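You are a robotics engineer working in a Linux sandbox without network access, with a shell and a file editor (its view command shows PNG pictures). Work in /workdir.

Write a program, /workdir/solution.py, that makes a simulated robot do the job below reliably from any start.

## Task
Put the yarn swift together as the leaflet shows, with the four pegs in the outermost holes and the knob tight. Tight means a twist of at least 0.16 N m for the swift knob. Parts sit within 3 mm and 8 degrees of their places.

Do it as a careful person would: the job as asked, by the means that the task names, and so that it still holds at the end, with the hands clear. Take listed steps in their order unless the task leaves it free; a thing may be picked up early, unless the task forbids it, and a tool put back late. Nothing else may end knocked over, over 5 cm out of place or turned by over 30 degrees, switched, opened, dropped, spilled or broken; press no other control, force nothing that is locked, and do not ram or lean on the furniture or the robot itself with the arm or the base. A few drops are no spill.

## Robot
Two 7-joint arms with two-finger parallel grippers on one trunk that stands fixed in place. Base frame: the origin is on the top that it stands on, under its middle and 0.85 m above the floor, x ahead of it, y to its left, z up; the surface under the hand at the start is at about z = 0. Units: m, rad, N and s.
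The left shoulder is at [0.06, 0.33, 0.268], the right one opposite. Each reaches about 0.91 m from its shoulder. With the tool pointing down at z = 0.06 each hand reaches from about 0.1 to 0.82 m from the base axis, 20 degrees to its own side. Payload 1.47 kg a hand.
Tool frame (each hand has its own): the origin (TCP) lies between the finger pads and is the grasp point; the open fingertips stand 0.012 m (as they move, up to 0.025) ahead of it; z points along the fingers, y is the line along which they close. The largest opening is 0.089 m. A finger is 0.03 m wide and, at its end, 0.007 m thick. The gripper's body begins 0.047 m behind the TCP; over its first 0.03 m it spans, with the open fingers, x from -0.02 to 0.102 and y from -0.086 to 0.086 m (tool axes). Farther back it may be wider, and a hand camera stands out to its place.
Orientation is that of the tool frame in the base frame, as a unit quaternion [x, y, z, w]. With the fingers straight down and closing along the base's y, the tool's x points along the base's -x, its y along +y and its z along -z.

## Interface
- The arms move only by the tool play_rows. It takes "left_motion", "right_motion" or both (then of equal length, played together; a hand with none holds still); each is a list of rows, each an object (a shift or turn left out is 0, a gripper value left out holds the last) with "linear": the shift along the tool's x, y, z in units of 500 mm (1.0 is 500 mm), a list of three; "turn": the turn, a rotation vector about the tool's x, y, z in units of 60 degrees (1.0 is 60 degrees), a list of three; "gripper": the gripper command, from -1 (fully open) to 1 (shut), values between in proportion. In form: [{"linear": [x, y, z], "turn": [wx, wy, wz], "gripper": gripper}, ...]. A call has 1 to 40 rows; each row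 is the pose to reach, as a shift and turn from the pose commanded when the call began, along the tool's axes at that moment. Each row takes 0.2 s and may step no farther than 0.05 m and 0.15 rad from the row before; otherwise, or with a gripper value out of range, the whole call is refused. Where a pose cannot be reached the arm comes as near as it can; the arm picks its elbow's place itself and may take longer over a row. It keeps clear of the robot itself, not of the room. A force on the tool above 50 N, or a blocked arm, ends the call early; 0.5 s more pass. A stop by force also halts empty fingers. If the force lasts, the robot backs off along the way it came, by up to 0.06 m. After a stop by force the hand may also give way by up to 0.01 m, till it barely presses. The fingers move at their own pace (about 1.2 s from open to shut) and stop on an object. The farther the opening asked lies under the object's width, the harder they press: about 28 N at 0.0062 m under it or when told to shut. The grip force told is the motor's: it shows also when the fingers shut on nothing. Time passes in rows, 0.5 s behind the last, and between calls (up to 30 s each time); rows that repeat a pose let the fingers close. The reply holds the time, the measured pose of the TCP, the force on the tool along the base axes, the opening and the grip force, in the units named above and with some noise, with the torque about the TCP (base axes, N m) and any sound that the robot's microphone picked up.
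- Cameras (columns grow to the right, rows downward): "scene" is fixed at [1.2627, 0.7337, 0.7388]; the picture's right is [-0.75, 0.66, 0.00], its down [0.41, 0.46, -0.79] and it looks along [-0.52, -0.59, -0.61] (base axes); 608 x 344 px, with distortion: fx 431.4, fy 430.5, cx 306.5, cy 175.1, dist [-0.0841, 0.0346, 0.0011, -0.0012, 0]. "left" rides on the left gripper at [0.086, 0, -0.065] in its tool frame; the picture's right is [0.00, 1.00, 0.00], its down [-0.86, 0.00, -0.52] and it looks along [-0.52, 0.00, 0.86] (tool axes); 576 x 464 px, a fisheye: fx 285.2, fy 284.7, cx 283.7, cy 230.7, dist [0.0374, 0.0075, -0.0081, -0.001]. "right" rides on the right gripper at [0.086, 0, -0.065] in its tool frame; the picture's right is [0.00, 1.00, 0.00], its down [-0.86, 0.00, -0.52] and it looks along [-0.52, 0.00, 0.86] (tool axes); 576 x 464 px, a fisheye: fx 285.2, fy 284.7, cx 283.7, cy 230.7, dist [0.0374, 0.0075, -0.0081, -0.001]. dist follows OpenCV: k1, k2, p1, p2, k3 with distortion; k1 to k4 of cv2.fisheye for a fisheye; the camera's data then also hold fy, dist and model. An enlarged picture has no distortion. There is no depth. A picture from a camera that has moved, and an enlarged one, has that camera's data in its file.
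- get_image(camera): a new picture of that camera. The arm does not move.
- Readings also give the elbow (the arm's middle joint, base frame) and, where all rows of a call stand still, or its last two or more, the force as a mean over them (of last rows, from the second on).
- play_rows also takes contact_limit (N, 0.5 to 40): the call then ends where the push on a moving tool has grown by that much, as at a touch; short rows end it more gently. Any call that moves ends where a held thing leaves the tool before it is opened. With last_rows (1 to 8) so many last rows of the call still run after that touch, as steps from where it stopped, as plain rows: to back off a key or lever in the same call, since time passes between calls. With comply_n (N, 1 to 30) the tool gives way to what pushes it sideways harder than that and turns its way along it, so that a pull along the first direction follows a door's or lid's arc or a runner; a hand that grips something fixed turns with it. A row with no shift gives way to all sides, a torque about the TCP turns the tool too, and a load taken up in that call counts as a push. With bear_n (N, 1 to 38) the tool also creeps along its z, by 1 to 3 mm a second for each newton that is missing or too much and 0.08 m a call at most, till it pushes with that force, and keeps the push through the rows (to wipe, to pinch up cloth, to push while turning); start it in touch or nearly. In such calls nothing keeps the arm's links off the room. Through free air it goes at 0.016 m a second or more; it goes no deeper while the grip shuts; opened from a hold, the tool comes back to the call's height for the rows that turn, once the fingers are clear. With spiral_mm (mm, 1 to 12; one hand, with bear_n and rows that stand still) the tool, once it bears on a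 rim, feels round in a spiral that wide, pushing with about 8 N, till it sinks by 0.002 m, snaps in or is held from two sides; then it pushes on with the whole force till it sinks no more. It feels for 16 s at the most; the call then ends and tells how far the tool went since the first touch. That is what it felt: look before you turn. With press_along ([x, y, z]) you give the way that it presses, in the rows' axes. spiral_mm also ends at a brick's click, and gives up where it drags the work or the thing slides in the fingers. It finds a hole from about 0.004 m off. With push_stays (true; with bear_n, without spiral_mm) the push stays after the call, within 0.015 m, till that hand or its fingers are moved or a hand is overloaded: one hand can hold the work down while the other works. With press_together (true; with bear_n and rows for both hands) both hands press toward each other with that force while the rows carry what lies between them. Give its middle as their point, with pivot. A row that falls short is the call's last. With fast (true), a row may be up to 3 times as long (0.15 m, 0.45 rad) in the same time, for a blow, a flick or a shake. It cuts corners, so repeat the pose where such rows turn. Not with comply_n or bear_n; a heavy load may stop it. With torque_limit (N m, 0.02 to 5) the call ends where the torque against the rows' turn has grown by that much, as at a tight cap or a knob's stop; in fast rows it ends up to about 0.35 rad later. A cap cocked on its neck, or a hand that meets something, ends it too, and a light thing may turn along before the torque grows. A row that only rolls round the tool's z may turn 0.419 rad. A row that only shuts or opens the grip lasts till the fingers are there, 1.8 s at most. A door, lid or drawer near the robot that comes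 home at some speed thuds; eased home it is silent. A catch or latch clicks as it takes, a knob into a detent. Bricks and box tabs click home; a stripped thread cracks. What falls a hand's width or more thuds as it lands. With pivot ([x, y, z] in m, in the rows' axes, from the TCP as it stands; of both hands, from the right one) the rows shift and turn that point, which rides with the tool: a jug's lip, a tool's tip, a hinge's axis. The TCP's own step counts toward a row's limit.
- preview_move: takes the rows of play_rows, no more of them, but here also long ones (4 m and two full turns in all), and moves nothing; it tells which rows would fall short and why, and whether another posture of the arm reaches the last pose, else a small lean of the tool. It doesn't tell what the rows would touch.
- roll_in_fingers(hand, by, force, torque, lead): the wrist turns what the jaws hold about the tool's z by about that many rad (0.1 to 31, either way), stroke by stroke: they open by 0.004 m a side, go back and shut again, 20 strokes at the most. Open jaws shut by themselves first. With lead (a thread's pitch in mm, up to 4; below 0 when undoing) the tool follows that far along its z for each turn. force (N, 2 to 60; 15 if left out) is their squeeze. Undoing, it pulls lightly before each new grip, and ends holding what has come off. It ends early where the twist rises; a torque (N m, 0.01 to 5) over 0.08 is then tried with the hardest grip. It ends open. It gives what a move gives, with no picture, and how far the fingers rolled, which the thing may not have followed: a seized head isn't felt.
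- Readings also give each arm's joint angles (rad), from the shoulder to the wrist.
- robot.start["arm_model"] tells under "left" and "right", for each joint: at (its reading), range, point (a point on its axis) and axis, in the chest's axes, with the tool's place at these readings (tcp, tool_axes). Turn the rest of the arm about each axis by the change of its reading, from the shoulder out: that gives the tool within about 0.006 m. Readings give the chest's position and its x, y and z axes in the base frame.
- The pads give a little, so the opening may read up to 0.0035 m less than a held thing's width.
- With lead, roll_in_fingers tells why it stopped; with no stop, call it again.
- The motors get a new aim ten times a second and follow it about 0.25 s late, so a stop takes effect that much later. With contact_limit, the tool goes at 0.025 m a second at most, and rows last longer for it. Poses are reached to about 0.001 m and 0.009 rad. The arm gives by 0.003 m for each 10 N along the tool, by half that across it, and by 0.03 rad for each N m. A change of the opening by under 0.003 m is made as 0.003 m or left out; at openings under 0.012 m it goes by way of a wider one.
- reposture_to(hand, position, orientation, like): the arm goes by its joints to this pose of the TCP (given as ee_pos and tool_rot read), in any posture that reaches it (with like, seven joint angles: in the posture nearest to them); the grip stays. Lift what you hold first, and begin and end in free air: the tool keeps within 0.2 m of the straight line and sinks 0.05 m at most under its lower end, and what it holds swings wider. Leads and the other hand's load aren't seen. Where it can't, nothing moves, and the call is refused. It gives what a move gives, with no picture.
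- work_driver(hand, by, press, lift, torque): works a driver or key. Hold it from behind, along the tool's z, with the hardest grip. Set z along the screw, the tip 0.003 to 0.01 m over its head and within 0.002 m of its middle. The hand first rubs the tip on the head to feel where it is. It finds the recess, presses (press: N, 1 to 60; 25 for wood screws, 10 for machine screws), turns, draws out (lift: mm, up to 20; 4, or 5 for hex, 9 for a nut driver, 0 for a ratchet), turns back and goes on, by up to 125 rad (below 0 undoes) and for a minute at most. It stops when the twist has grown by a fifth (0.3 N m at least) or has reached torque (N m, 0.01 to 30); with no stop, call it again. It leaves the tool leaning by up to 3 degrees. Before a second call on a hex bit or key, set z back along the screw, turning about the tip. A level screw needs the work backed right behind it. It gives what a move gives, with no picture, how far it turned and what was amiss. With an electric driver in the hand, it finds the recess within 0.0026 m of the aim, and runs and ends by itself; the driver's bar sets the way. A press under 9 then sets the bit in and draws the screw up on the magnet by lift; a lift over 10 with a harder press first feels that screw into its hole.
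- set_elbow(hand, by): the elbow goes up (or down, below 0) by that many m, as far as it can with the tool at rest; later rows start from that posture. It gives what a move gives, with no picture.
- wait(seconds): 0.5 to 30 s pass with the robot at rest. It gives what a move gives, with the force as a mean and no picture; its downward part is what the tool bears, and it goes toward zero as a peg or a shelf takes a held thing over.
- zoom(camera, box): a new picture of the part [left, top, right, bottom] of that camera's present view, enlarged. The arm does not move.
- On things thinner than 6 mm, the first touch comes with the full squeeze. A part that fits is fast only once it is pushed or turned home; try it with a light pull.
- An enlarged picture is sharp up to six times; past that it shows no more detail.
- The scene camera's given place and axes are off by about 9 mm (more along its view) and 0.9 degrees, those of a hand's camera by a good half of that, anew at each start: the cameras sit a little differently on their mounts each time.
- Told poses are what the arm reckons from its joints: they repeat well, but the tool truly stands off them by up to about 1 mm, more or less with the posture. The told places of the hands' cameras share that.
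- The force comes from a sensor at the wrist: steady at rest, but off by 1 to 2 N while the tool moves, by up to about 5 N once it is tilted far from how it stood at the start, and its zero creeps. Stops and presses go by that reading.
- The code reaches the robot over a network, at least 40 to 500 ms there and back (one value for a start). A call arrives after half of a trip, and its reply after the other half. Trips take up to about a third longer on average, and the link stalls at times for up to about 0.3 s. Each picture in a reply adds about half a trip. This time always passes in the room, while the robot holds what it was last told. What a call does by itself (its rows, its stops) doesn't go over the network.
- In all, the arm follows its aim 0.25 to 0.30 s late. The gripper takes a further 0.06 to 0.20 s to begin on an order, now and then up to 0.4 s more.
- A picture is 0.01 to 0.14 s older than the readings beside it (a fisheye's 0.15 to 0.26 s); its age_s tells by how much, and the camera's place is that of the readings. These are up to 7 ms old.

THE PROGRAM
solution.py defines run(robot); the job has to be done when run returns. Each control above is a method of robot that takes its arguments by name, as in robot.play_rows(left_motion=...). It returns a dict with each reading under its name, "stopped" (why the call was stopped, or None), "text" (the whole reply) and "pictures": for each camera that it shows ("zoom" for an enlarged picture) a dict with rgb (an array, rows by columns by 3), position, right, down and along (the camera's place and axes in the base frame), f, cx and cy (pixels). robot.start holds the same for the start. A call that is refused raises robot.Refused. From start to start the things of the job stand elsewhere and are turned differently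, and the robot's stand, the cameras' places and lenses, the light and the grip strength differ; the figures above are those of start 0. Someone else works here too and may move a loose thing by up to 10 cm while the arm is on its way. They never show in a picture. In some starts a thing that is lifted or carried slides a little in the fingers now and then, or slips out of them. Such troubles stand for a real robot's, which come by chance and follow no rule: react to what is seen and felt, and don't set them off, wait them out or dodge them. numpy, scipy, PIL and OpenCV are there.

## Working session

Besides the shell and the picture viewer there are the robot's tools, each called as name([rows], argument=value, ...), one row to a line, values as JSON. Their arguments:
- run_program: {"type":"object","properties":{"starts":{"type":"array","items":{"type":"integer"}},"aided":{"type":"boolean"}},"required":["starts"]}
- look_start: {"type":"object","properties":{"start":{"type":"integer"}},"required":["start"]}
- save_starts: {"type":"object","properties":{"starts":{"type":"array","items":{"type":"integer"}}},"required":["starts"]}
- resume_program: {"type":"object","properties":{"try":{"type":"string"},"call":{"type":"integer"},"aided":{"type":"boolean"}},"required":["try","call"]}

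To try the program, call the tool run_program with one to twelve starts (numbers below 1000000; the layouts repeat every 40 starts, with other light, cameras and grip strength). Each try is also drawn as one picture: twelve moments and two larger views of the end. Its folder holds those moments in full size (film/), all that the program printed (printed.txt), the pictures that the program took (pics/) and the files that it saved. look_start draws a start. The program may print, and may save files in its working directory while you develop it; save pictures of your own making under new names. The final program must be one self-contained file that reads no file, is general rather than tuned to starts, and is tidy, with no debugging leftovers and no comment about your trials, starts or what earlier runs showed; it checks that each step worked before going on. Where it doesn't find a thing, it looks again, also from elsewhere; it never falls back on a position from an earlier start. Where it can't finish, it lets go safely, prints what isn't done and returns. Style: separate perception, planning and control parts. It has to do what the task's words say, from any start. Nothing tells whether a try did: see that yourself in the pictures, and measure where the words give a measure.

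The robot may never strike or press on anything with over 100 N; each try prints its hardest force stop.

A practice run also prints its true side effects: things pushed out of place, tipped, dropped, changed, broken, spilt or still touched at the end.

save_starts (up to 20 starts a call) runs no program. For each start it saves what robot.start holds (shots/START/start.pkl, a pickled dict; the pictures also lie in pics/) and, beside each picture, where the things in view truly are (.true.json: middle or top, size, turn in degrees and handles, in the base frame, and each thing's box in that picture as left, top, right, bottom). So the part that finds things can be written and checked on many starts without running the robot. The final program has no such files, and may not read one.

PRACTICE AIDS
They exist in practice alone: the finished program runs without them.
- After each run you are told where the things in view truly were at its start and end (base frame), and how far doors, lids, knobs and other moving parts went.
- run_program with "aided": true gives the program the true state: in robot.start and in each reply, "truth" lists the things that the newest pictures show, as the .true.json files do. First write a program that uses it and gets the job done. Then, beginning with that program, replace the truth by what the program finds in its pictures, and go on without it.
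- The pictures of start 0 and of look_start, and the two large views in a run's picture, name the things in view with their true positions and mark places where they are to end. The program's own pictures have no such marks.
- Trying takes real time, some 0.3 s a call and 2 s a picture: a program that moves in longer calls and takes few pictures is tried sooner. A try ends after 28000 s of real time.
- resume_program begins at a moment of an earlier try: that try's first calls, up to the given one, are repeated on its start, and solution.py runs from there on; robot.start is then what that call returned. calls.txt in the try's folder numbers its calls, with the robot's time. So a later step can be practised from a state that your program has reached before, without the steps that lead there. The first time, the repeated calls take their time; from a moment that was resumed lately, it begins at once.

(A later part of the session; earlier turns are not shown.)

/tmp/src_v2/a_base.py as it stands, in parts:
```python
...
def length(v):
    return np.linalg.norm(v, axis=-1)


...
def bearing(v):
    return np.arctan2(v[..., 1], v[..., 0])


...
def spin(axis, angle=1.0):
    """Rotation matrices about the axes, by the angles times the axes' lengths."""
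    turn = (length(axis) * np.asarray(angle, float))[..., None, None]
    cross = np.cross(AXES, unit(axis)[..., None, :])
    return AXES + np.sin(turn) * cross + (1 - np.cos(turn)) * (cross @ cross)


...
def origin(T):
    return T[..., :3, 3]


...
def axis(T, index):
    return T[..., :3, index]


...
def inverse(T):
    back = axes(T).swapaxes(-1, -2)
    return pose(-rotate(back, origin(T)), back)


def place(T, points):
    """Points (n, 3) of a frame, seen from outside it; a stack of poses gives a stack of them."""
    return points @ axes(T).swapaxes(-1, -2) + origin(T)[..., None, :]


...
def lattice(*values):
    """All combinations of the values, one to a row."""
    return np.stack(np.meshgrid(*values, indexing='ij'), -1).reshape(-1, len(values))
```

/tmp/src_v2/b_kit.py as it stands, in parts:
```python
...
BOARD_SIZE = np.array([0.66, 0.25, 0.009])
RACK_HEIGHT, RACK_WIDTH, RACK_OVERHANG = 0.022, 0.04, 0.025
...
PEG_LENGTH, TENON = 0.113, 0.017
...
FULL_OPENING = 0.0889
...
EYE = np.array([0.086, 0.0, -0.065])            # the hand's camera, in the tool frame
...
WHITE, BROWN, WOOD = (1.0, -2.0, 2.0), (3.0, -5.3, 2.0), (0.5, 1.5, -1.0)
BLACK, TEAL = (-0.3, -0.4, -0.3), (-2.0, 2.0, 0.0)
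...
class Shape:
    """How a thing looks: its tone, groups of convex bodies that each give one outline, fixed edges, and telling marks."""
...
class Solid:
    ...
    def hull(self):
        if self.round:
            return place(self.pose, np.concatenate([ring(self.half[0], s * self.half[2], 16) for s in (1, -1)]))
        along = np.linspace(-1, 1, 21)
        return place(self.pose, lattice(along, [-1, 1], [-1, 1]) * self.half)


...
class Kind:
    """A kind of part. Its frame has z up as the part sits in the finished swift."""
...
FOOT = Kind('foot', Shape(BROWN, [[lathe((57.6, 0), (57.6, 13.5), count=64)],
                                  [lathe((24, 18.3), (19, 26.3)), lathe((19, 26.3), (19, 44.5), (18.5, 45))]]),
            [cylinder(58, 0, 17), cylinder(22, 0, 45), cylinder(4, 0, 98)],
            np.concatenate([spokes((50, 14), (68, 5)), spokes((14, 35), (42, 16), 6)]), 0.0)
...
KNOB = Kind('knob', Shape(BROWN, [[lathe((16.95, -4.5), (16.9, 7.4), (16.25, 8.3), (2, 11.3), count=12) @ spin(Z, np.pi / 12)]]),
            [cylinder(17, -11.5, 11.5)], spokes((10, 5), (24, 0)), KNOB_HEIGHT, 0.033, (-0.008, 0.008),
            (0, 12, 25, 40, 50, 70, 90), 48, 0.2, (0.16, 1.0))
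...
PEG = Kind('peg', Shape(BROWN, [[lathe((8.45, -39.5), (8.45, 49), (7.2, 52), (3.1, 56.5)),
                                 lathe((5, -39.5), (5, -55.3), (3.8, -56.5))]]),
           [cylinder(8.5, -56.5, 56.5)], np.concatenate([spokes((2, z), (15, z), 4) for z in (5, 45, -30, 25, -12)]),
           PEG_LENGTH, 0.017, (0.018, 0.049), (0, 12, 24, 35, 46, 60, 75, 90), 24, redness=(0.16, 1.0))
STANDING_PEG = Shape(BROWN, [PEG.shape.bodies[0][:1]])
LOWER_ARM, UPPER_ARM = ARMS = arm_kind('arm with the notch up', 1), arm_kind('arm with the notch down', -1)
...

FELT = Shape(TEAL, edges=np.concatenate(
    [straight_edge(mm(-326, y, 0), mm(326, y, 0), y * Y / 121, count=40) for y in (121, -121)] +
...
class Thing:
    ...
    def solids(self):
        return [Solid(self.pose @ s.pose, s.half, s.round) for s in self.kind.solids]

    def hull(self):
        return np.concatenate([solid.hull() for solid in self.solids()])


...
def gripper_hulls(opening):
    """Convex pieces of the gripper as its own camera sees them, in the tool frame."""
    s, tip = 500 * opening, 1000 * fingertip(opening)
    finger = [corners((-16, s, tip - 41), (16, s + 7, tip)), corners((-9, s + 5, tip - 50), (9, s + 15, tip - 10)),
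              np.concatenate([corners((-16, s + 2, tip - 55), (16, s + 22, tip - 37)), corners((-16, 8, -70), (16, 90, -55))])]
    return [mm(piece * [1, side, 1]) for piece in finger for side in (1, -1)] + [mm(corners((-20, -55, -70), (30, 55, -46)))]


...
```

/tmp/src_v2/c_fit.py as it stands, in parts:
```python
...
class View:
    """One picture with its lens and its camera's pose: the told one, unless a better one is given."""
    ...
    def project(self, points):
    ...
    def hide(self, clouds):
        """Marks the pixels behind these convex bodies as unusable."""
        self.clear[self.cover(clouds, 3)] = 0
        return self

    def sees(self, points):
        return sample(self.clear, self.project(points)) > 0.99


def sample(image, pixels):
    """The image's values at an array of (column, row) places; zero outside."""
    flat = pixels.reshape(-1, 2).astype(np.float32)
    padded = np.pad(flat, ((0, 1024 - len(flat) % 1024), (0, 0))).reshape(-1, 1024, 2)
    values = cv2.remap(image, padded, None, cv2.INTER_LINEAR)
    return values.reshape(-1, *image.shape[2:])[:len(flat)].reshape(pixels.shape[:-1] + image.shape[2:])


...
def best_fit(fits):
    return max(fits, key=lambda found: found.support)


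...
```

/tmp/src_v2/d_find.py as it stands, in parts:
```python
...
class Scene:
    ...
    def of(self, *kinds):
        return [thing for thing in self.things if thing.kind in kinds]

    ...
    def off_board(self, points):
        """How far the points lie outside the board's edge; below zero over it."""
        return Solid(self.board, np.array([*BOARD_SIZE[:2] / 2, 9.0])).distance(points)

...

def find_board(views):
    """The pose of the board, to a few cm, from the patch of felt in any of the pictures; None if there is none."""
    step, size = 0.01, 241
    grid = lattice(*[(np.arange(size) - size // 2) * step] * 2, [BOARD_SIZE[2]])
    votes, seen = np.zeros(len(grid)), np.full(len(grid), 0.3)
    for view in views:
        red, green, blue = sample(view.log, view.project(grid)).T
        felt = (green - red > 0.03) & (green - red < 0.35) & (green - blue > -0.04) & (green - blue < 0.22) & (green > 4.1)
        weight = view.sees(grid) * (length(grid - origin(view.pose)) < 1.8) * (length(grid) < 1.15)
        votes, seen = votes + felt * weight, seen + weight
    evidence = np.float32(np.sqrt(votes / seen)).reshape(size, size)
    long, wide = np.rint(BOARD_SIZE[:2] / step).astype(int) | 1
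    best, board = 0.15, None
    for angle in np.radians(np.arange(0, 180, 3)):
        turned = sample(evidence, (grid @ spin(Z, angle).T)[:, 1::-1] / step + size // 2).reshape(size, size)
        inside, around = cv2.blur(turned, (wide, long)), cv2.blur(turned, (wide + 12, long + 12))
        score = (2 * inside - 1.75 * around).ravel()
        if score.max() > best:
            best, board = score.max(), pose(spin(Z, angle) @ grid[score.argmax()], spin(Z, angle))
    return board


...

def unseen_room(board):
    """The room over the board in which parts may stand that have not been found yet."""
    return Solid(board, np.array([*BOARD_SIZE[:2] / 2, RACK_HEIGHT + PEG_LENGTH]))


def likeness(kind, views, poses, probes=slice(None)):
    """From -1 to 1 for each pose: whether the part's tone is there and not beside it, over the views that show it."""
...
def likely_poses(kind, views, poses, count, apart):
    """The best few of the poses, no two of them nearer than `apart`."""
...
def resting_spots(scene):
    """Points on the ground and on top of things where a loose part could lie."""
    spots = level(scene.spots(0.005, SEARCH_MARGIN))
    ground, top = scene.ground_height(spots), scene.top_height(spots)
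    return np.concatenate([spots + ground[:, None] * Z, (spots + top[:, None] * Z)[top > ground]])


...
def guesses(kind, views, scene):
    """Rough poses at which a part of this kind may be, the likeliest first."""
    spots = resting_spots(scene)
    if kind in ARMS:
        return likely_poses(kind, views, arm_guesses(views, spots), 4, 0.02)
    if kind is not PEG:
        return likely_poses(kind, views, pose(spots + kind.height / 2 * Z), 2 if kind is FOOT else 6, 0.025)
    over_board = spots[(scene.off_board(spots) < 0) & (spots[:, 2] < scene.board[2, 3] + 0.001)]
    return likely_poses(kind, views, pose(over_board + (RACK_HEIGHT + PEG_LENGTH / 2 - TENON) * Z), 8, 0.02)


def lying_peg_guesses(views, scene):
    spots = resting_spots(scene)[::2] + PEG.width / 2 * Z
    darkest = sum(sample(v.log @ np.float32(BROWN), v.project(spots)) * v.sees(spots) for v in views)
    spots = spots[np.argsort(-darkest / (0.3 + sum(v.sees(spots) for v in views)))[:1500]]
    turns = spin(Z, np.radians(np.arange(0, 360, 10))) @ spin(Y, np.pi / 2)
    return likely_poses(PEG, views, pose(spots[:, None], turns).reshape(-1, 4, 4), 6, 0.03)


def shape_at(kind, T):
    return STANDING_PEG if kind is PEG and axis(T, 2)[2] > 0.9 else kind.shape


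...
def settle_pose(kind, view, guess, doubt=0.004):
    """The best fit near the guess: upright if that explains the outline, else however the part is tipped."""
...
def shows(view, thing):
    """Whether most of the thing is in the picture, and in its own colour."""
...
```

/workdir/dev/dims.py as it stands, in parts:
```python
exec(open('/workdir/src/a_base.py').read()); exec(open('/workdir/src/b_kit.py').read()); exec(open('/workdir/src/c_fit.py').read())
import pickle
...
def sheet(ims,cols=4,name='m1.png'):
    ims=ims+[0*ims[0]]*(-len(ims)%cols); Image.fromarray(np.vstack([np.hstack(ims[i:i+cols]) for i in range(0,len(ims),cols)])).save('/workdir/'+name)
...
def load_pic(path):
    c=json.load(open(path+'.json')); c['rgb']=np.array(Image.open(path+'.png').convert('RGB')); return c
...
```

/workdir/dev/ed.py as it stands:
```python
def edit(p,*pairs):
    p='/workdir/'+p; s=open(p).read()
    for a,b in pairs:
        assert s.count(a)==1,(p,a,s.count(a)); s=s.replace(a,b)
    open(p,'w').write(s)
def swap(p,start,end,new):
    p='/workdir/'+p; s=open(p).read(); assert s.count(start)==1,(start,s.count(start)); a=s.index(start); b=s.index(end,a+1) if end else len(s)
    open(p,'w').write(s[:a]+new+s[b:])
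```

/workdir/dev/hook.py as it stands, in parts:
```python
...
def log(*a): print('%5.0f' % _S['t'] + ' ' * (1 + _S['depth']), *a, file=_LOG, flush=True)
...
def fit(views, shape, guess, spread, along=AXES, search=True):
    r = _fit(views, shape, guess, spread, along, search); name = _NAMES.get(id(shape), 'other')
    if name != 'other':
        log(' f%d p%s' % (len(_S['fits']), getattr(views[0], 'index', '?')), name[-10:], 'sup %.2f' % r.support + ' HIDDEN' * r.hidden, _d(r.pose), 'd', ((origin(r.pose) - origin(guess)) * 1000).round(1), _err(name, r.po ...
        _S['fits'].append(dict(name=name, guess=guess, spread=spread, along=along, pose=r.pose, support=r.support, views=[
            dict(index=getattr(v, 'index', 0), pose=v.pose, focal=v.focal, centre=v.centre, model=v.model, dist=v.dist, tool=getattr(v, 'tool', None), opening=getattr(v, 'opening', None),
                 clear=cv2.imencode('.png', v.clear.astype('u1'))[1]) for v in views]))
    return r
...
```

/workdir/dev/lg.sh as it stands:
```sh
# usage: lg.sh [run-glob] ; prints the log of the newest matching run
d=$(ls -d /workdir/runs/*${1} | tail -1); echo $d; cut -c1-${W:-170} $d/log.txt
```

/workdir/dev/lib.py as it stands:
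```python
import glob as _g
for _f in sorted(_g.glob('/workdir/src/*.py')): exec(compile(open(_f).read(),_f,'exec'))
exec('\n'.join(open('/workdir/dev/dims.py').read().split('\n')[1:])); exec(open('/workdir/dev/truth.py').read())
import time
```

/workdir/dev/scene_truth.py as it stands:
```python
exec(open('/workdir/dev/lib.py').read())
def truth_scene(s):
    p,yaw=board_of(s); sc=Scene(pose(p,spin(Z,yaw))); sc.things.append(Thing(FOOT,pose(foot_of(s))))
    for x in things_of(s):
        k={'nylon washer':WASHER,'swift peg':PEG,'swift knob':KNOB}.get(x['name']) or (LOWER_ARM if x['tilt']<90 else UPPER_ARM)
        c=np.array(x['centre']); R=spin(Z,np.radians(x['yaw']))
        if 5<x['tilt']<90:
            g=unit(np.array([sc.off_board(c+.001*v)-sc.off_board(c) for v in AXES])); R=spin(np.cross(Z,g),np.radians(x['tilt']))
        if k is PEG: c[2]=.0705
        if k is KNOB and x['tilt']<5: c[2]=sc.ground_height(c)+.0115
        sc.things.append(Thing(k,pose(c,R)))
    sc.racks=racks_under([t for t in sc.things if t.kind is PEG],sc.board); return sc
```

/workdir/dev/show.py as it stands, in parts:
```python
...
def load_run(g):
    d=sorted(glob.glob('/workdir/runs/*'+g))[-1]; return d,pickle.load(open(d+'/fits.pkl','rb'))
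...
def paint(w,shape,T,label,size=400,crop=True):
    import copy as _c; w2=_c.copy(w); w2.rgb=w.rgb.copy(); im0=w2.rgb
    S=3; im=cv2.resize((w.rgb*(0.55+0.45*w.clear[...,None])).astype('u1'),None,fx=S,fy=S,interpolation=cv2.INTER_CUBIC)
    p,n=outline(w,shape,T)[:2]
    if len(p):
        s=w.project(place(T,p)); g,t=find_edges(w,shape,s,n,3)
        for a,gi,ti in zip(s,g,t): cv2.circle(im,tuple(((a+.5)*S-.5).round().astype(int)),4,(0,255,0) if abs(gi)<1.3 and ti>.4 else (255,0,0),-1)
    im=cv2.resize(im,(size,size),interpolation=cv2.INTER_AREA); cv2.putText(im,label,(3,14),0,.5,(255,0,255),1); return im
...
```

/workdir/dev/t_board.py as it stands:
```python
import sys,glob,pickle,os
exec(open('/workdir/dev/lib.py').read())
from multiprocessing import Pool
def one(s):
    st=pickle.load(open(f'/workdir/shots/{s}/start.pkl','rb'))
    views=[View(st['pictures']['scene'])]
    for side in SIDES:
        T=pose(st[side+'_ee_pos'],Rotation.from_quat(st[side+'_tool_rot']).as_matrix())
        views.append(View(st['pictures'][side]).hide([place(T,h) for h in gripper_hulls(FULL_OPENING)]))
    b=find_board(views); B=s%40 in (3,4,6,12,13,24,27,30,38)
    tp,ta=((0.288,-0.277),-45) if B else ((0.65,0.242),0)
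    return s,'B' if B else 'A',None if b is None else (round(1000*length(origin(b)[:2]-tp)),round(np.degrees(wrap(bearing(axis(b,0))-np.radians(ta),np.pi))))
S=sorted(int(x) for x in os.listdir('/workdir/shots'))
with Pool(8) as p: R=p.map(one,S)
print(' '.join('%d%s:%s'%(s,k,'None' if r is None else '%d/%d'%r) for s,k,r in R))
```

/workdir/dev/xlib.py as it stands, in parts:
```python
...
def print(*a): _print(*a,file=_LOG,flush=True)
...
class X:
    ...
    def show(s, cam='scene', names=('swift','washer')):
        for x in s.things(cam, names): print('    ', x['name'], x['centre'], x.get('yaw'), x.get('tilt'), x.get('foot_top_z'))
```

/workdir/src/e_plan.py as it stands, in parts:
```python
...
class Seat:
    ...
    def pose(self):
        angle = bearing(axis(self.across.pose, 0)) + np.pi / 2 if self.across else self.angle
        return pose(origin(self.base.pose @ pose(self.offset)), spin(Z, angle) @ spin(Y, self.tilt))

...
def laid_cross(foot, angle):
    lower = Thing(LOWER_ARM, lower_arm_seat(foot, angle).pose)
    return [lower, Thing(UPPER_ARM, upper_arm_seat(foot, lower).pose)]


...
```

```bash
cd /workdir && W=150 sh dev/lg.sh 019_start48 | sed 's/stopped in row.*changed/STOP/' | awk '$1>=570 && $1<=720' | grep -v "line_up\|route\|repo" | head -48; python3 dev/show.py 019_start48 105 106 114 115
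```

```text
  573      . play l [0.8105, 0.1208, 0.1645] F [0.3, 0.2, 0.2] w 0.0168   
  573    lower -> short -0.4
  578     f102 p62 speg sup 0.99 (815.7 117.5 118.8) yaw 150.4 tilt 0.5 d [ 0.5 -0.1 -4. ] err [-0.3  0.5 -4.2]
  578     f103 p62 speg sup 0.99 (815.6 117.6 118.9) yaw 150.4 tilt 0.6 d [  0.4  -0.1 -12.8] err [-0.4  0.6 -4.1]
  578     f104 p62 speg sup 0.46 (816.3 118.0 136.8) yaw 150.4 tilt 1.4 d [ 1.1  0.4 -3.9] err [ 0.3  1.  13.8]
  578   find_on_seat -> True True [ 0.47 -0.12 -3.97]
  578  pick -> l (800 189 112) yaw -210 lean 24 cost 2.8 q [-0.24  0.74  0.54  1.38 -0.29  0.72 -0.24]
  578  install === peg (803.6 186.7 70.5) yaw 0.0 tilt 0.0
  578   pick -> l (800 189 112) yaw -210 lean 24 cost 2.8 q [-0.24  0.74  0.54  1.38 -0.29  0.72 -0.24]
  578     pick -> l (800 189 112) yaw -210 lean 24 cost 2.8 q [-0.24  0.74  0.54  1.38 -0.29  0.72 -0.24]
  584      f105 p63 speg sup 0.53 (804.6 186.6 70.5) yaw 0.0 tilt 0.0 d [ 1.  -0.1  0. ] err [-0.4 -0.4 -0.5]
  584      f106 p63 speg sup 0.85 (800.9 191.2 55.5) yaw 0.1 tilt 4.2 d [ -3.7   4.6 -15. ] err [ -4.1   4.2 -15.5]
  584     pick -> l (799 190 97) yaw -210 lean 20 cost 2.8 q [-0.22  0.79  0.56  1.31 -0.4   0.79 -0.17]
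  591      f107 p64 speg sup 0.61 (801.7 189.2 55.5) yaw 0.0 tilt 0.0 d [ 0.8 -2.   0. ] err [ -3.3   2.2 -15.5]
  591      f108 p64 speg sup 0.78 (798.6 195.4 57.2) yaw 0.3 tilt 8.6 d [-3.   6.1  1.8] err [ -6.4   8.4 -13.8]
  608     . play l [0.7982, 0.1919, 0.0987] F [0.4, 0.2, 0.5] w 0.0296   
  608     f109 p65 speg sup 0.35 (798.7 192.8 56.8) yaw 0.5 tilt 8.5 d [ 0.  -2.5 -0.5] err [ -6.3   5.8 -14.2]
  610     pick -> l (798 192 99) yaw -213 lean 16 cost 2.7 q [-0.11  0.81  0.45  1.2  -0.35  0.9  -0.24]
  614      f110 p66 speg sup 0.73 (797.0 199.5 59.9) yaw 0.6 tilt 13.4 d [-1.6  4.2  2.6] err [ -8.   12.5 -11.1]
  614     pick -> l (798 192 101) yaw -199 lean 14 cost 2.9 q [ 0.    0.83  0.38  1.13 -0.5   0.99  0.1 ]
  620      f111 p67 speg sup 0.65 (795.1 201.4 62.3) yaw 1.1 tilt 16.2 d [-1.9  1.9  2.4] err [-9.9 14.4 -8.7]
  632     . play l [0.7963, 0.1929, 0.1026] F [0.5, -0.2, 0.6] w 0.0296   
  632     f112 p68 speg sup 0.22 (791.2 203.1 63.5) yaw 0.9 tilt 15.1 d [-3.9  1.7  1.2] err [-13.8  16.1  -7.5]
  636     pick -> l (796 194 104) yaw -211 lean 21 cost 3.3 q [-0.22  0.74  0.56  1.4  -0.52  0.74 -0.1 ]
  640      f113 p69 speg sup 0.53 (797.1 203.6 57.7) yaw 1.0 tilt 17.6 d [ 2.   2.1 -4.6] err [ -7.9  16.6 -13.3]
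  640     search peg
  646       f114 p71 speg sup 0.56 (804.1 187.5 70.5) yaw 0.0 tilt 0.0 d [0.9 1.6 0. ] err [-0.9  0.5 -0.5]
  646       f115 p71 speg sup 0.93 (805.3 186.6 57.2) yaw -0.0 tilt 0.6 d [  1.1  -0.9 -13.3] err [  0.3  -0.4 -13.8]
  646     search -> (805.3 186.6 57.2) yaw -0.0 tilt 0.6
  646     pick -> l (801 189 99) yaw -210 lean 24 cost 2.8 q [-0.23  0.75  0.52  1.4  -0.29  0.67 -0.24]
  654      f116 p72 speg sup 0.67 (802.8 187.8 57.2) yaw 0.0 tilt 0.0 d [-2.4  1.2  0. ] err [ -2.2   0.8 -13.8]
  654      f117 p72 speg sup 0.83 (800.8 191.5 56.7) yaw 0.1 tilt 4.8 d [-2.   3.6 -0.5] err [ -4.2   4.5 -14.3]
  654     pick -> l (799 190 99) yaw -210 lean 20 cost 2.8 q [-0.21  0.8   0.55  1.29 -0.4   0.81 -0.17]
  660      f118 p73 speg sup 0.62 (802.0 189.4 56.7) yaw 0.0 tilt 0.0 d [ 1.2 -2.   0. ] err [ -3.    2.4 -14.3]
  660      f119 p73 speg sup 0.77 (798.8 196.3 58.2) yaw 0.3 tilt 9.4 d [-3.2  6.9  1.5] err [ -6.2   9.3 -12.8]
  660     pick -> l (799 192 100) yaw -214 lean 16 cost 2.7 q [-0.14  0.84  0.51  1.17 -0.41  0.94 -0.24]
  666      f120 p74 speg sup 0.66 (797.3 200.3 60.9) yaw 0.7 tilt 14.1 d [-1.4  4.   2.7] err [ -7.7  13.3 -10.1]
  666     pick -> l (798 192 102) yaw -201 lean 14 cost 2.9 q [-0.05  0.85  0.48  1.11 -0.58  1.03  0.1 ]
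  672      f121 p75 speg sup 0.65 (795.7 202.1 63.5) yaw 1.2 tilt 17.2 d [-1.6  1.8  2.5] err [-9.3 15.1 -7.5]
  683     . play l [0.7982, 0.1927, 0.1039] F [0.5, 0.1, 0.7] w 0.0304   
  683     f122 p76 speg sup 0.29 (792.5 204.3 64.8) yaw 1.0 tilt 16.3 d [-3.3  2.2  1.3] err [-13.5  17.3  -6.2]
  690      f123 p77 peg sup 0.30 (791.6 192.9 92.1) yaw 160.5 tilt 16.2 d [-0.1 -0.1  0.1] err [-14.4   6.9  -9.9]
  690      f124 p77 peg sup 0.44 (800.7 188.3 96.5) yaw 158.5 tilt 10.0 d [ 9.  -4.7  4.6] err [-5.3  2.3 -5.5]
  690    measure_hold -> hold [-15.48  -0.    41.24] pitch 24.2
  690    put -> l (716 353 170) yaw -210 lean 24 cost 1.1 q [-0.72  0.53  0.75  1.68 -0.17  0.7  -0.52]
  690    lookout -> [-21.65  12.5   31.  ]
  697      f125 p78 peg sup 0.19 (697.1 364.7 156.1) yaw 149.6 tilt 0.1 d [-0.2  0.  -0. ] err [-11.9   6.7 -12.9]
  697      f126 p78 peg sup 0.56 (704.7 360.3 165.6) yaw 149.6 tilt 9.4 d [ 7.5 -4.3  9.5] err [-4.3  2.3 -3.4]
```

View /workdir/m1.png

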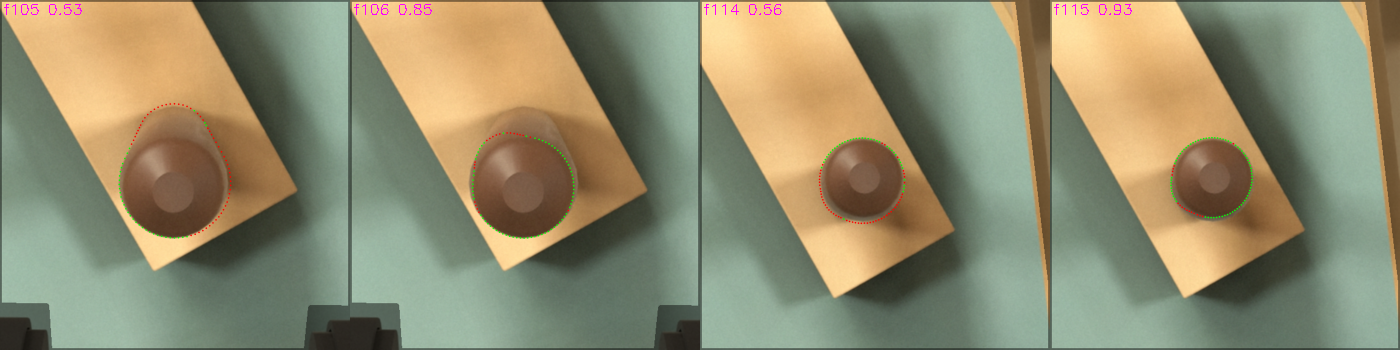

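```bash
cd /workdir && W=150 sh dev/lg.sh 019_start48 | awk '$1>=697' | grep -v "line_up\|route\|repo\|speg" | sed 's/stopped in row.*changed/STOP/' | awk '!/ peg sup/ || $6>0.4' | head -40; cat > /tmp/t33.py <<'E'
__name__='x'
exec(open('/workdir/dev/show.py').read())
d,F=load_run('019_start48')
import json
fs=[f for f in sorted(glob.glob(d+'/pics/*.png')) if not f.split('/')[-1].startswith('000')]
fish=[f for f in fs[78:] if 'zoom' not in f]; print([f.split('/')[-1] for f in fish])
sheet([cv2.resize(load_pic(f[:-4])['rgb'],(460,370)) for f in fish[1:7]],3)
E
python3 /tmp/t33.py
```

```text
  697      f126 p78 peg sup 0.56 (704.7 360.3 165.6) yaw 149.6 tilt 9.4 d [ 7.5 -4.3  9.5] err [-4.3  2.3 -3.4]
  697    measure_hold -> hold [-15.48  -0.    41.24] pitch 24.2
  697     f127 p79 notch down sup 0.85 (649.9 186.7 73.9) yaw -112.7 tilt 0.3 d [-0.2  0.8  0.5] err [-0.1 -0.3 -0.1]
  697     f128 p80 notch down sup 0.73 (649.3 186.7 74.5) yaw -112.8 tilt 0.4 d [-0.6  0.   0.6] err [-0.7 -0.3  0.5]
  720      . play l [0.7159, 0.3547, 0.1712] F [0.3, 0.2, 0.5] w 0.0168   
  720    lower -> short 0.5
  722     . play l [0.716, 0.3548, 0.1713] F [0.3, 0.2, 0.5] w 0.0249   heard: thud
  725   find_on_seat -> False True [0. 0. 0.]
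  733   find_on_seat -> False True [0. 0. 0.]
  733   search peg
  831   search !! Impossible the peg was lost
  831  install !! Impossible the peg was lost
['336_left.png', '357_left.png', '364_left.png', '372_left.png', '381_left.png', '388_left.png', '401_left.png', '404_left.png', '416_left.png', '426_left.png', '431_left.png']
```

View /workdir/m1.png

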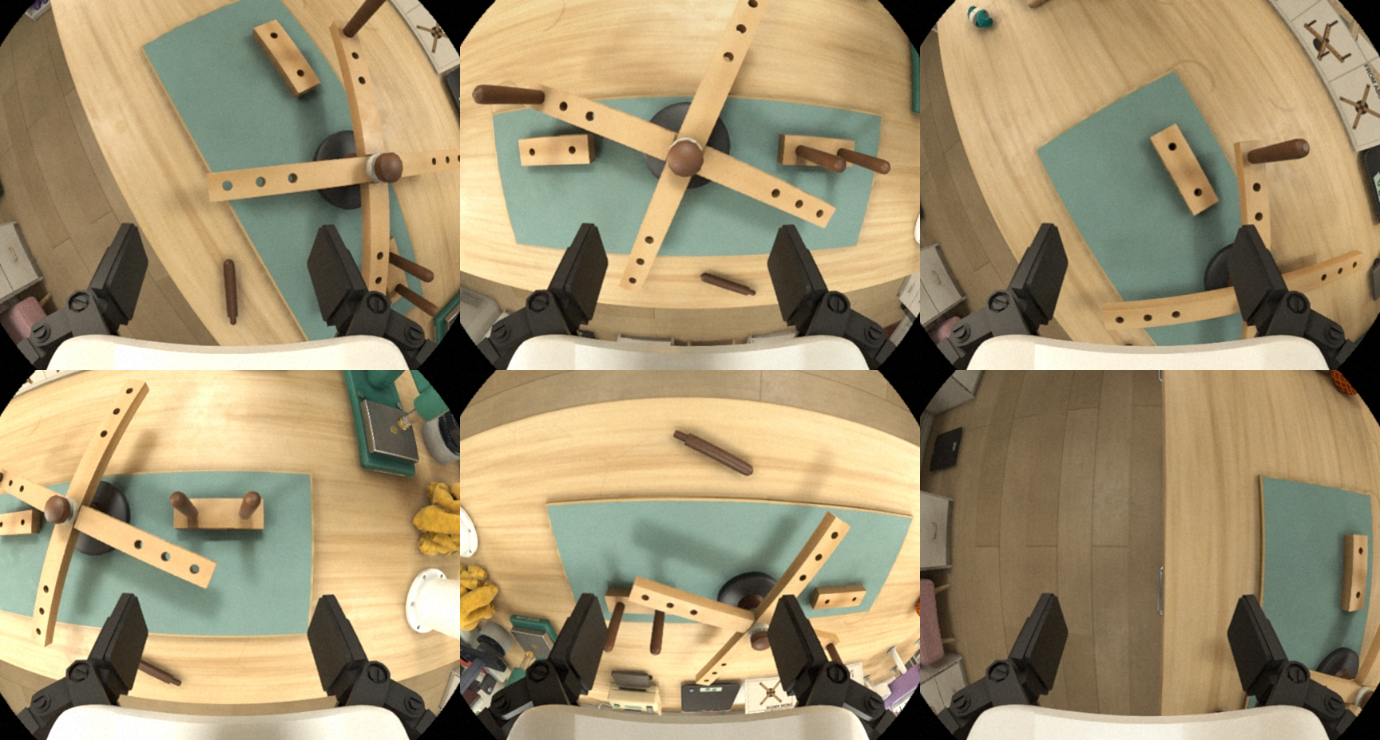

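```bash
cd /workdir && cat > /tmp/t34.py <<'E'
__name__='x'
exec(open('/workdir/dev/show.py').read()); exec(open('/workdir/dev/scene_truth.py').read().split('\n',1)[1])
np.set_printoptions(precision=2,suppress=True,linewidth=200)
d,F=load_run('019_start48'); sc=truth_scene(8); foot=sc.of(FOOT)[0]
cross=laid_cross(foot,np.radians(-22.7)); pegs=sorted(sc.of(PEG),key=lambda p:p.pose[0,3])[:2]
sc.things=[foot,*cross,*pegs,Thing(PEG,pose((.816,.117,.123))),Thing(KNOB,pose((.65,.187,.106)))]
for n in (357,364,372,381,388):
    p=load_pic(d+'/pics/%d_left'%n); v=View(p); tool=v.pose@inverse(pose(EYE,np.array([[0,1,0],[-.86,0,-.52],[-.52,0,.86]]).T/np.array([1,1.005,1.005])))
    v.hide([place(tool,h) for h in gripper_hulls(FULL_OPENING)])
    t=time.time(); G=lying_peg_guesses([v],sc)
    print(n,'%.1fs'%(time.time()-t),[(origin(T)*1000).round().tolist()+[round(np.degrees(bearing(axis(T,2)))),round(likeness(PEG,[v],T[None])[0],2)] for T in G])
    T=pose((.573,.429,.0085),spin(Z,np.radians(np.arange(0,360,10)))@spin(Y,np.pi/2)); L=likeness(PEG,[v],T); print('  true',L.max().round(2),L.argmax()*10)
    px=v.project(np.array([[.573,.429,.0085],[.573,.47,0],[.7,.3,0.009]])); print('  tone',sample(v.log@np.float32(BROWN),px),sample(v.log,px))
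E
python3 /tmp/t34.py
```

```text
357 0.1s []
  true 0.15 20
  tone [-0.93 -1.73 -1.71] [[4.65 4.38 4.16]
 [5.42 5.26 4.95]
 [5.38 5.18 4.81]]
364 0.1s []
  true 0.29 320
  tone [-1.26 -1.74 -1.76] [[4.85 4.58 4.24]
 [5.48 5.32 5.02]
 [5.54 5.37 5.04]]
372 0.1s []
  true 0.0 0
  tone [-1.69  0.   -2.16] [[5.56 5.52 5.43]
 [0.   0.   0.  ]
 [4.6  4.76 4.64]]
381 0.1s []
  true 0.0 0
  tone [-1.28 -1.99 -2.27] [[5.02 4.77 4.46]
 [5.57 5.48 5.19]
 [5.08 5.24 5.12]]
388 0.1s []
  true 0.49 340
  tone [-1.11 -1.79 -2.26] [[4.91 4.69 4.5 ]
 [5.55 5.41 5.1 ]
 [5.   5.17 5.06]]
```

```bash
cd /workdir && cat > /tmp/ed1.py <<'E'
exec(open('/workdir/dev/ed.py').read())
swap('src/d_find.py','def find_board(views):','def unseen_room','''def felt_evidence(views, points):
    """From 0 to 1 for each point: whether the views show felt there, which is much less red than the table."""
    votes, seen = np.zeros(len(points)), np.full(len(points), 0.3)
    for view in views:
        red, green, blue = sample(view.log, view.project(points)).T
        tint = green - red - np.percentile((view.log[..., 1] - view.log[..., 0])[view.clear > 0], 40)
        felt = (tint > 0.18) & (tint < 0.55) & (green - blue > -0.08) & (green - blue < 0.25) & (green > 4.0)
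        weight = view.sees(points) * (length(points - origin(view.pose)) < 1.8) * (length(points) < 1.15)
        votes, seen = votes + felt * weight, seen + weight
    return np.sqrt(votes / seen)


def find_board(views):
    """The pose of the board, to a few cm, from the patch of felt in any of the pictures; None if there is none."""
    step, size = 0.01, 241
    grid = lattice(*[(np.arange(size) - size // 2) * step] * 2, [BOARD_SIZE[2]])
    evidence = np.float32(felt_evidence(views, grid)).reshape(size, size)
    long, wide = np.rint(BOARD_SIZE[:2] / step).astype(int) | 1
    best, board = 0.15, None
    for angle in np.radians(np.arange(0, 180, 3)):
        turned = sample(evidence, (grid @ spin(Z, angle).T)[:, 1::-1] / step + size // 2).reshape(size, size)
        inside, around = cv2.blur(turned, (wide, long)), cv2.blur(turned, (wide + 12, long + 12))
        score = (2 * inside - 1.75 * around).ravel()
        if score.max() > best:
            best, board = score.max(), pose(spin(Z, angle) @ grid[score.argmax()], spin(Z, angle))
    return board


def fit_board(view, rough):
    """The board's pose, by the edges of its felt in a near view."""
    starts = [T for T in (find_board([view]), rough) if T is not None]
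    return best_fit(fit([view], FELT, T, [0.02, 0.02, 0, 0, 0, 0.04]) for T in starts)


def red_cast(view, board):
    """How much redder than it is the felt looks in this view; 0 if too little of it shows."""
    points = place(board, lattice(np.linspace(-0.3, 0.3, 40), np.linspace(-0.1, 0.1, 14), [0.0]))
    red, green, _ = sample(view.log, view.project(points[view.sees(points)])).T
    return np.percentile(red - green, 18) - FELT_REDNESS if len(red) > 150 else 0.0


''')
swap('src/d_find.py','''    over_board = spots[(scene.off_board(spots) < 0)''','def shape_at','''    on_ground = spots[(scene.off_board(spots) < 0.06) & (spots[:, 2] < scene.board[2, 3] + 0.001)]
    return likely_poses(kind, views, pose(on_ground + (RACK_HEIGHT + PEG_LENGTH / 2 - TENON) * Z), 8, 0.02)


def lying_peg_guesses(views, scene):
    spots = resting_spots(scene)[::2] + PEG.width / 2 * Z
    spots = spots[np.argsort(-likeness(PEG, views, pose(spots), slice(0, 4)))[:1200]]
    turns = spin(Z, np.radians(np.arange(0, 180, 6))) @ spin(Y, np.pi / 2)
    return likely_poses(PEG, views, pose(spots[:, None], turns).reshape(-1, 4, 4), 4, 0.04)


''')
edit('src/b_kit.py',('''FELT = Shape(TEAL''','''FELT_REDNESS = -0.16
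FELT = Shape(TEAL'''))
E
python3 /tmp/ed1.py; python3 dev/t_board.py | tr ' ' '\n' | awk -F'[:/]' '$2>24 || $2=="None"' | tr '\n' ' '; python3 /tmp/t34.py | grep -v "tone\|^ \["
```

```text
6B:41/0 1004B:25/0 357 0.1s [[545.0, 207.0, 18.0, 156, np.float64(0.65)], [835.0, 207.0, 18.0, 0, np.float64(0.63)], [440.0, 147.0, 18.0, 42, np.float64(0.55)], [755.0, 117.0, 8.0, 162, np.float64(0.52)]]
  true 0.15 20
364 0.1s [[575.0, 417.0, 8.0, 156, np.float64(0.84)], [370.0, 357.0, 18.0, 0, np.float64(0.57)], [965.0, 267.0, 18.0, 90, np.float64(0.53)], [865.0, 107.0, 8.0, 162, np.float64(0.53)]]
  true 0.29 320
372 0.1s [[790.0, 27.0, 8.0, 66, np.float64(0.52)], [820.0, 107.0, 92.0, 66, np.float64(0.47)], [880.0, 117.0, 8.0, 0, np.float64(0.44)], [695.0, 317.0, 18.0, 66, np.float64(0.43)]]
  true 0.0 0
381 0.1s [[720.0, 287.0, 18.0, 66, np.float64(0.84)], [740.0, 337.0, 18.0, 66, np.float64(0.82)], [605.0, -3.0, 8.0, 66, np.float64(0.66)], [700.0, 247.0, 18.0, 66, np.float64(0.66)]]
  true 0.0 0
388 0.1s [[730.0, 307.0, 18.0, 66, np.float64(0.77)], [715.0, 267.0, 18.0, 66, np.float64(0.77)], [535.0, 207.0, 18.0, 156, np.float64(0.64)], [615.0, 17.0, 8.0, 66, np.float64(0.61)]]
  true 0.49 340
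```

```bash
cd /workdir && cat > /tmp/t34.py <<'E'
__name__='x'
exec(open('/workdir/dev/show.py').read()); exec(open('/workdir/dev/scene_truth.py').read().split('\n',1)[1])
np.set_printoptions(precision=2,suppress=True,linewidth=200)
d,F=load_run('019_start48'); sc=truth_scene(8); foot=sc.of(FOOT)[0]
cross=laid_cross(foot,np.radians(-22.7)); pegs=sorted(sc.of(PEG),key=lambda p:p.pose[0,3])[:2]
sc.things=[foot,*cross,*pegs,Thing(PEG,pose((.816,.117,.123))),Thing(KNOB,pose((.65,.187,.106)))]
ims=[]
for n in (357,364,372,381,388):
    p=load_pic(d+'/pics/%d_left'%n); v=View(p); tool=v.pose@inverse(pose(EYE,np.array([[0,1,0],[-.86,0,-.52],[-.52,0,.86]]).T/np.array([1,1.005,1.005])))
    v.hide([place(tool,h) for h in gripper_hulls(FULL_OPENING)]); v.hide([s.hull() for s in sc.solids()])
    t=time.time(); G=lying_peg_guesses([v],sc)
    print(n,'%.1fs'%(time.time()-t),[(origin(T)*1000).round().tolist()+[round(np.degrees(bearing(axis(T,2)))),float(round(likeness(PEG,[v],T[None])[0],2))] for T in G])
    if G:
        f=settle_pose(PEG,v,G[0],0.008); print('   fit',f.support,origin(f.pose)*1000,axis(f.pose,2)); ims.append(paint(v,PEG.shape,f.pose,str(n),460))
sheet(ims,3)
E
python3 /tmp/t34.py
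```

```text
357 0.1s [[485.0, 117.0, 8.0, 0, 0.49], [985.0, 257.0, 8.0, 90, 0.48], [600.0, 417.0, 8.0, 150, 0.45], [535.0, 117.0, 8.0, 0, 0.45]]
   fit 0.4455465045635869 [489.35 111.07   9.1 ] [ 1.   -0.01  0.01]
364 0.1s [[575.0, 417.0, 8.0, 156, 0.84], [370.0, 357.0, 18.0, 0, 0.57], [965.0, 267.0, 18.0, 90, 0.53], [315.0, 287.0, 8.0, 90, 0.51]]
   fit 1.0 [572.93 422.23   5.64] [ 0.89 -0.46  0.04]
372 0.1s [[880.0, 117.0, 8.0, 0, 0.44], [980.0, 297.0, 18.0, 90, 0.4], [980.0, 257.0, 18.0, 90, 0.4], [920.0, 117.0, 8.0, 0, 0.4]]
   fit 0.4605145705789993 [875.76 112.66  12.39] [-1.    0.01 -0.01]
381 0.1s [[235.0, 27.0, 8.0, 90, 0.63], [235.0, -13.0, 8.0, 90, 0.61], [235.0, 67.0, 8.0, 96, 0.49], [510.0, 357.0, 18.0, 0, 0.48]]
   fit 0.5885218161534603 [236.35  16.69   5.49] [ 0.01 -1.    0.01]
388 0.1s [[185.0, 127.0, 8.0, 174, 0.53], [320.0, 307.0, 8.0, 90, 0.49], [960.0, 317.0, 18.0, 90, 0.47], [325.0, 257.0, 18.0, 90, 0.46]]
   fit 0.6675836590519788 [183.81 126.27  15.58] [ 1.   -0.07 -0.02]
```

View /workdir/m1.png

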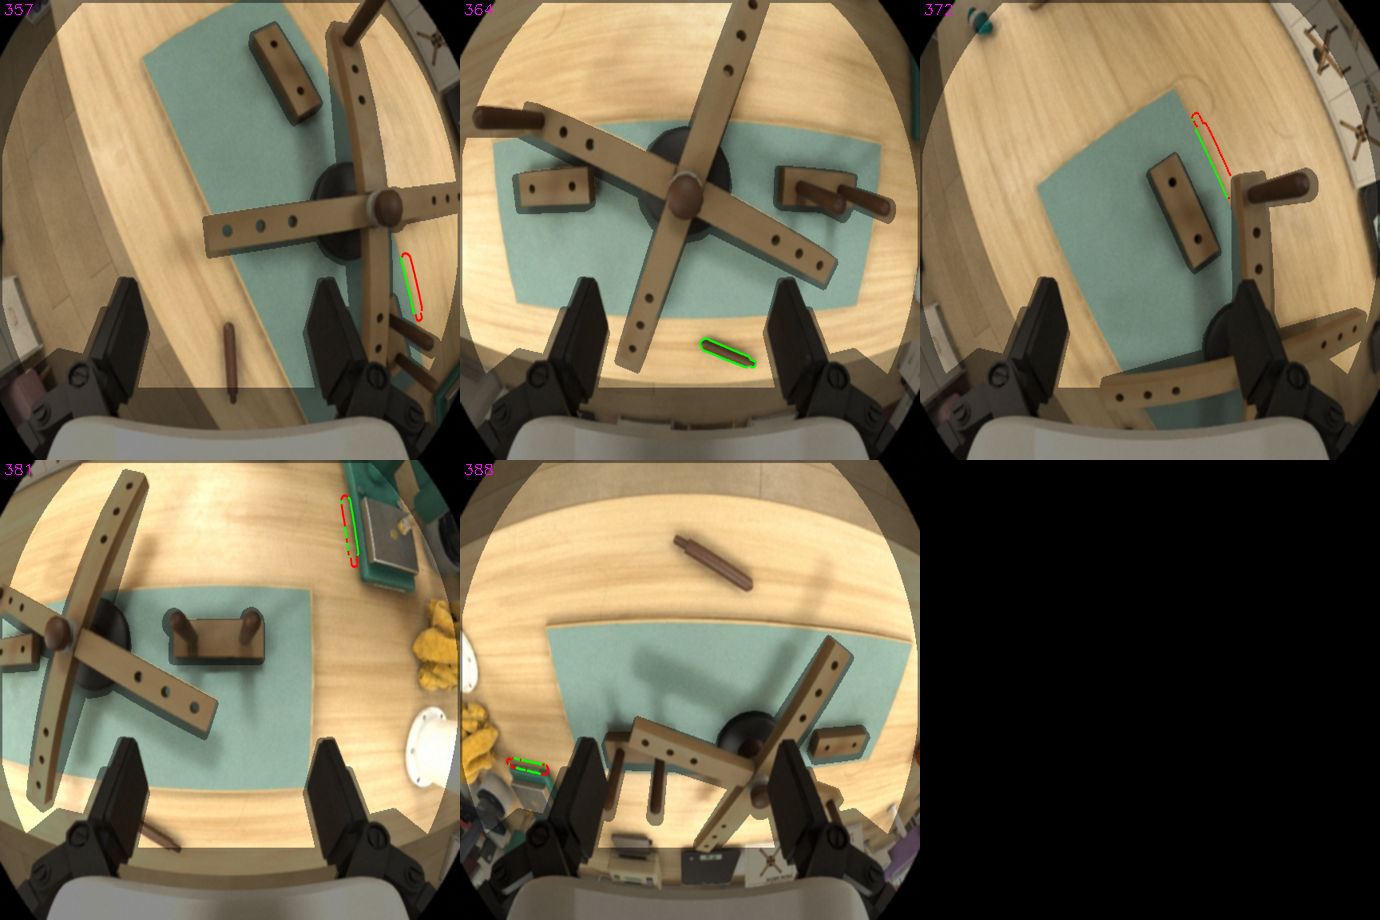

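```bash
cd /workdir && cat > /tmp/ed2.py <<'E'
exec(open('/workdir/dev/ed.py').read())
edit('src/b_kit.py',('''STANDING_PEG = Shape''','''LYING_PEG = Kind('peg', PEG.shape, [], PEG.probes[1::2], PEG.width)
STANDING_PEG = Shape'''))
edit('src/d_find.py',('''    return likely_poses(PEG, views, pose(spots[:, None], turns)''','''    return likely_poses(LYING_PEG, views, pose(spots[:, None], turns)'''))
E
python3 /tmp/ed2.py; python3 /tmp/t34.py; W=165 sh dev/lg.sh 019_start42 | sed 's/stopped in row.*changed/STOP/' | awk '$1>=139 && $1<=185' | grep -v "line_up\|route\|repo" | head -24;  grep -h "notch down\|notch up" runs/019_start42/log.txt | head -8 | cut -c1-150
```

```text
357 0.1s [[595.0, 417.0, 8.0, 150, 0.44], [590.0, 367.0, 18.0, 0, 0.34], [545.0, 367.0, 18.0, 0, 0.35], [630.0, 367.0, 18.0, 0, 0.35]]
   fit 1.0 [577.94 426.15   8.61] [ 0.9  -0.43  0.05]
364 0.1s [[575.0, 417.0, 8.0, 150, 0.83], [610.0, 397.0, 8.0, 156, 0.43], [370.0, 357.0, 18.0, 0, 0.57], [540.0, 437.0, 8.0, 156, 0.49]]
   fit 1.0 [573.16 421.13   6.92] [ 0.88 -0.47  0.05]
372 0.1s [[825.0, 367.0, 18.0, 0, 0.23], [770.0, 367.0, 18.0, 0, 0.28], [900.0, 367.0, 18.0, 0, 0.26], [980.0, 297.0, 18.0, 90, 0.4]]
   fit 0.43016713113997535 [815.21 365.54  17.  ] [-1.  0.  0.]
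381 0.1s [[505.0, 107.0, 8.0, 174, 0.43], [845.0, 357.0, 18.0, 0, 0.49], [235.0, 27.0, 8.0, 90, 0.63], [235.0, -13.0, 8.0, 90, 0.61]]
   fit 0.46444255062039314 [504.45 108.04   8.49] [-1.    0.01  0.03]
388 0.1s [[590.0, 427.0, 8.0, 156, 0.44], [905.0, 377.0, 8.0, 0, 0.44], [550.0, 447.0, 8.0, 156, 0.34], [860.0, 377.0, 8.0, 0, 0.37]]
   fit 1.0 [573.08 431.58   3.63] [ 0.9  -0.43 -0.01]
  139     f54 p34 e notch up sup 0.93 (650.5 186.7 74.2) yaw 29.5 tilt 0.1 d [ 1.  -0.3  0.5] err [-0.5 -0.3  0.2]
  139     f55 p34 e notch up sup 0.93 (650.5 186.7 74.3) yaw 29.5 tilt 0.1 d [ 1.  -0.3 -8.5] err [-0.5 -0.3  0.3]
  139     f56 p34 e notch up sup 0.35 (649.8 188.1 89.8) yaw 29.5 tilt 0.4 d [ 0.3  1.  -1.9] err [-1.2  1.1 15.8]
  139     f57 p34 e notch up sup 0.93 (650.6 186.7 74.4) yaw 29.6 tilt 0.1 d [  1.   -0.3 -26.4] err [-0.4 -0.3  0.4]
  139     f58 p34 e notch up sup 0.25 (648.1 188.5 102.6) yaw 29.5 tilt 0.1 d [-1.4  1.5 -7.1] err [-2.9  1.5 28.6]
  139     f59 p34 e notch up sup 0.23 (647.9 188.6 103.8) yaw 29.5 tilt 0.4 d [ -1.6   1.5 -14.9] err [-3.1  1.6 29.8]
  139   find_on_seat -> True True [ 1.   -0.31  0.47]
  139  install === arm with the notch down (515.6 339.1 19.3) yaw -0.1 tilt 0.0
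  139   pick -> l (516 339 45) yaw -0 lean 0 cost 4.7 q [-1.2   0.31  1.21  2.24 -0.4   0.83 -2.87]
  139     pick -> l (516 339 45) yaw -0 lean 0 cost 4.7 q [-1.2   0.31  1.21  2.24 -0.4   0.83 -2.87]
  147      f60 p35 notch down sup 0.79 (514.9 340.2 19.5) yaw -0.2 tilt 0.0 d [-0.7  1.1  0.2] err [-35.1   0.2   0.5]
  147      f61 p35 notch down sup 0.79 (514.9 340.2 19.6) yaw -0.2 tilt 0.3 d [0.  0.  0.1] err [-35.1   0.2   0.6]
  154     . play l [0.5148, 0.3404, 0.0452] F [-0.1, 0.0, 0.1] w 0.0429   
  154     f62 p36 notch down sup 0.55 (514.8 339.9 19.2) yaw -0.1 tilt 0.0 d [-0.1 -0.2 -0.3] err [-35.2  -0.1   0.2]
  155     pick -> l (515 340 45) yaw -0 lean 0 cost 4.6 q [-1.21  0.32  1.22  2.24 -0.41  0.83 -2.87]
  159      f63 p37 notch down sup 0.78 (514.8 340.0 19.4) yaw -0.2 tilt 0.0 d [-0.  -0.2 -0.2] err [-35.2  -0.    0.4]
  159      f64 p37 notch down sup 0.78 (514.9 340.0 19.5) yaw -0.2 tilt 0.2 d [0.  0.  0.1] err [-35.1  -0.    0.5]
  165     . play l [0.5152, 0.3402, 0.0442] F [0.1, 0.1, 0.1] w 0.0429   
  165     f65 p38 notch down sup 0.55 (514.6 340.0 19.2) yaw -0.1 tilt 0.0 d [-0.3  0.1 -0.2] err [-35.4   0.    0.2]
  169      f66 p39 notch down sup 0.54 (513.9 340.0 49.0) yaw -0.2 tilt 0.4 d [-0.2 -0.1 -0.5] err [-35.1  -0.   -0. ]
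  169      f67 p39 notch down sup 0.57 (504.1 340.0 49.0) yaw -0.2 tilt 0.5 d [-10.   -0.1  -0.5] err [-44.9   0.   -0. ]
  169    measure_hold -> hold [ 0.61 -0.   24.94] pitch -0.3
  169    put -> l (649 187 109) yaw -240 lean -0 cost 3.3 q [-0.12  0.56  0.47  1.5  -0.27  1.15 -0.66]
  169    lookout -> [-59.33 -47.42  57.  ]
    7    f16 p7 e notch up sup 0.93 (749.9 281.5 19.0) yaw -0.1 tilt 0.0 d [-0.5 -0.4  0. ] err [-0.1 -0.5  0. ]
    7    f17 p7 e notch up sup 0.13 (735.7 198.6 18.8) yaw 35.4 tilt 0.0 d [-4.   2.8 -0.2] err [-14.3 -83.4  -0.2]
    7    f18 p7 e notch up sup 0.16 (736.2 199.7 18.3) yaw 35.6 tilt 0.6 d [ 0.5  1.1 -0.6] err [-13.8 -82.3  -0.7]
   20    f31 p21 e notch up sup 0.72 (515.6 339.1 19.3) yaw -0.1 tilt 0.0 d [0.1 1.7 0.3] err [-34.4  -0.9   0.3]
   20    f32 p21 e notch up sup 0.68 (514.9 338.8 19.8) yaw -0.3 tilt 0.5 d [-0.7 -0.3  0.5] err [-35.1  -1.2   0.8]
   73  install === arm with the notch up (749.9 281.5 19.0) yaw -0.1 tilt 0.0
   98      f47 p29 e notch up sup 0.96 (750.0 281.8 19.3) yaw -0.1 tilt 0.0 d [0.1 0.3 0.2] err [-0.  -0.2  0.3]
  106     f48 p30 e notch up sup 1.00 (749.8 282.0 19.3) yaw -0.0 tilt 0.0 d [-0.1  0.2  0. ] err [-0.2 -0.   0.3]
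```

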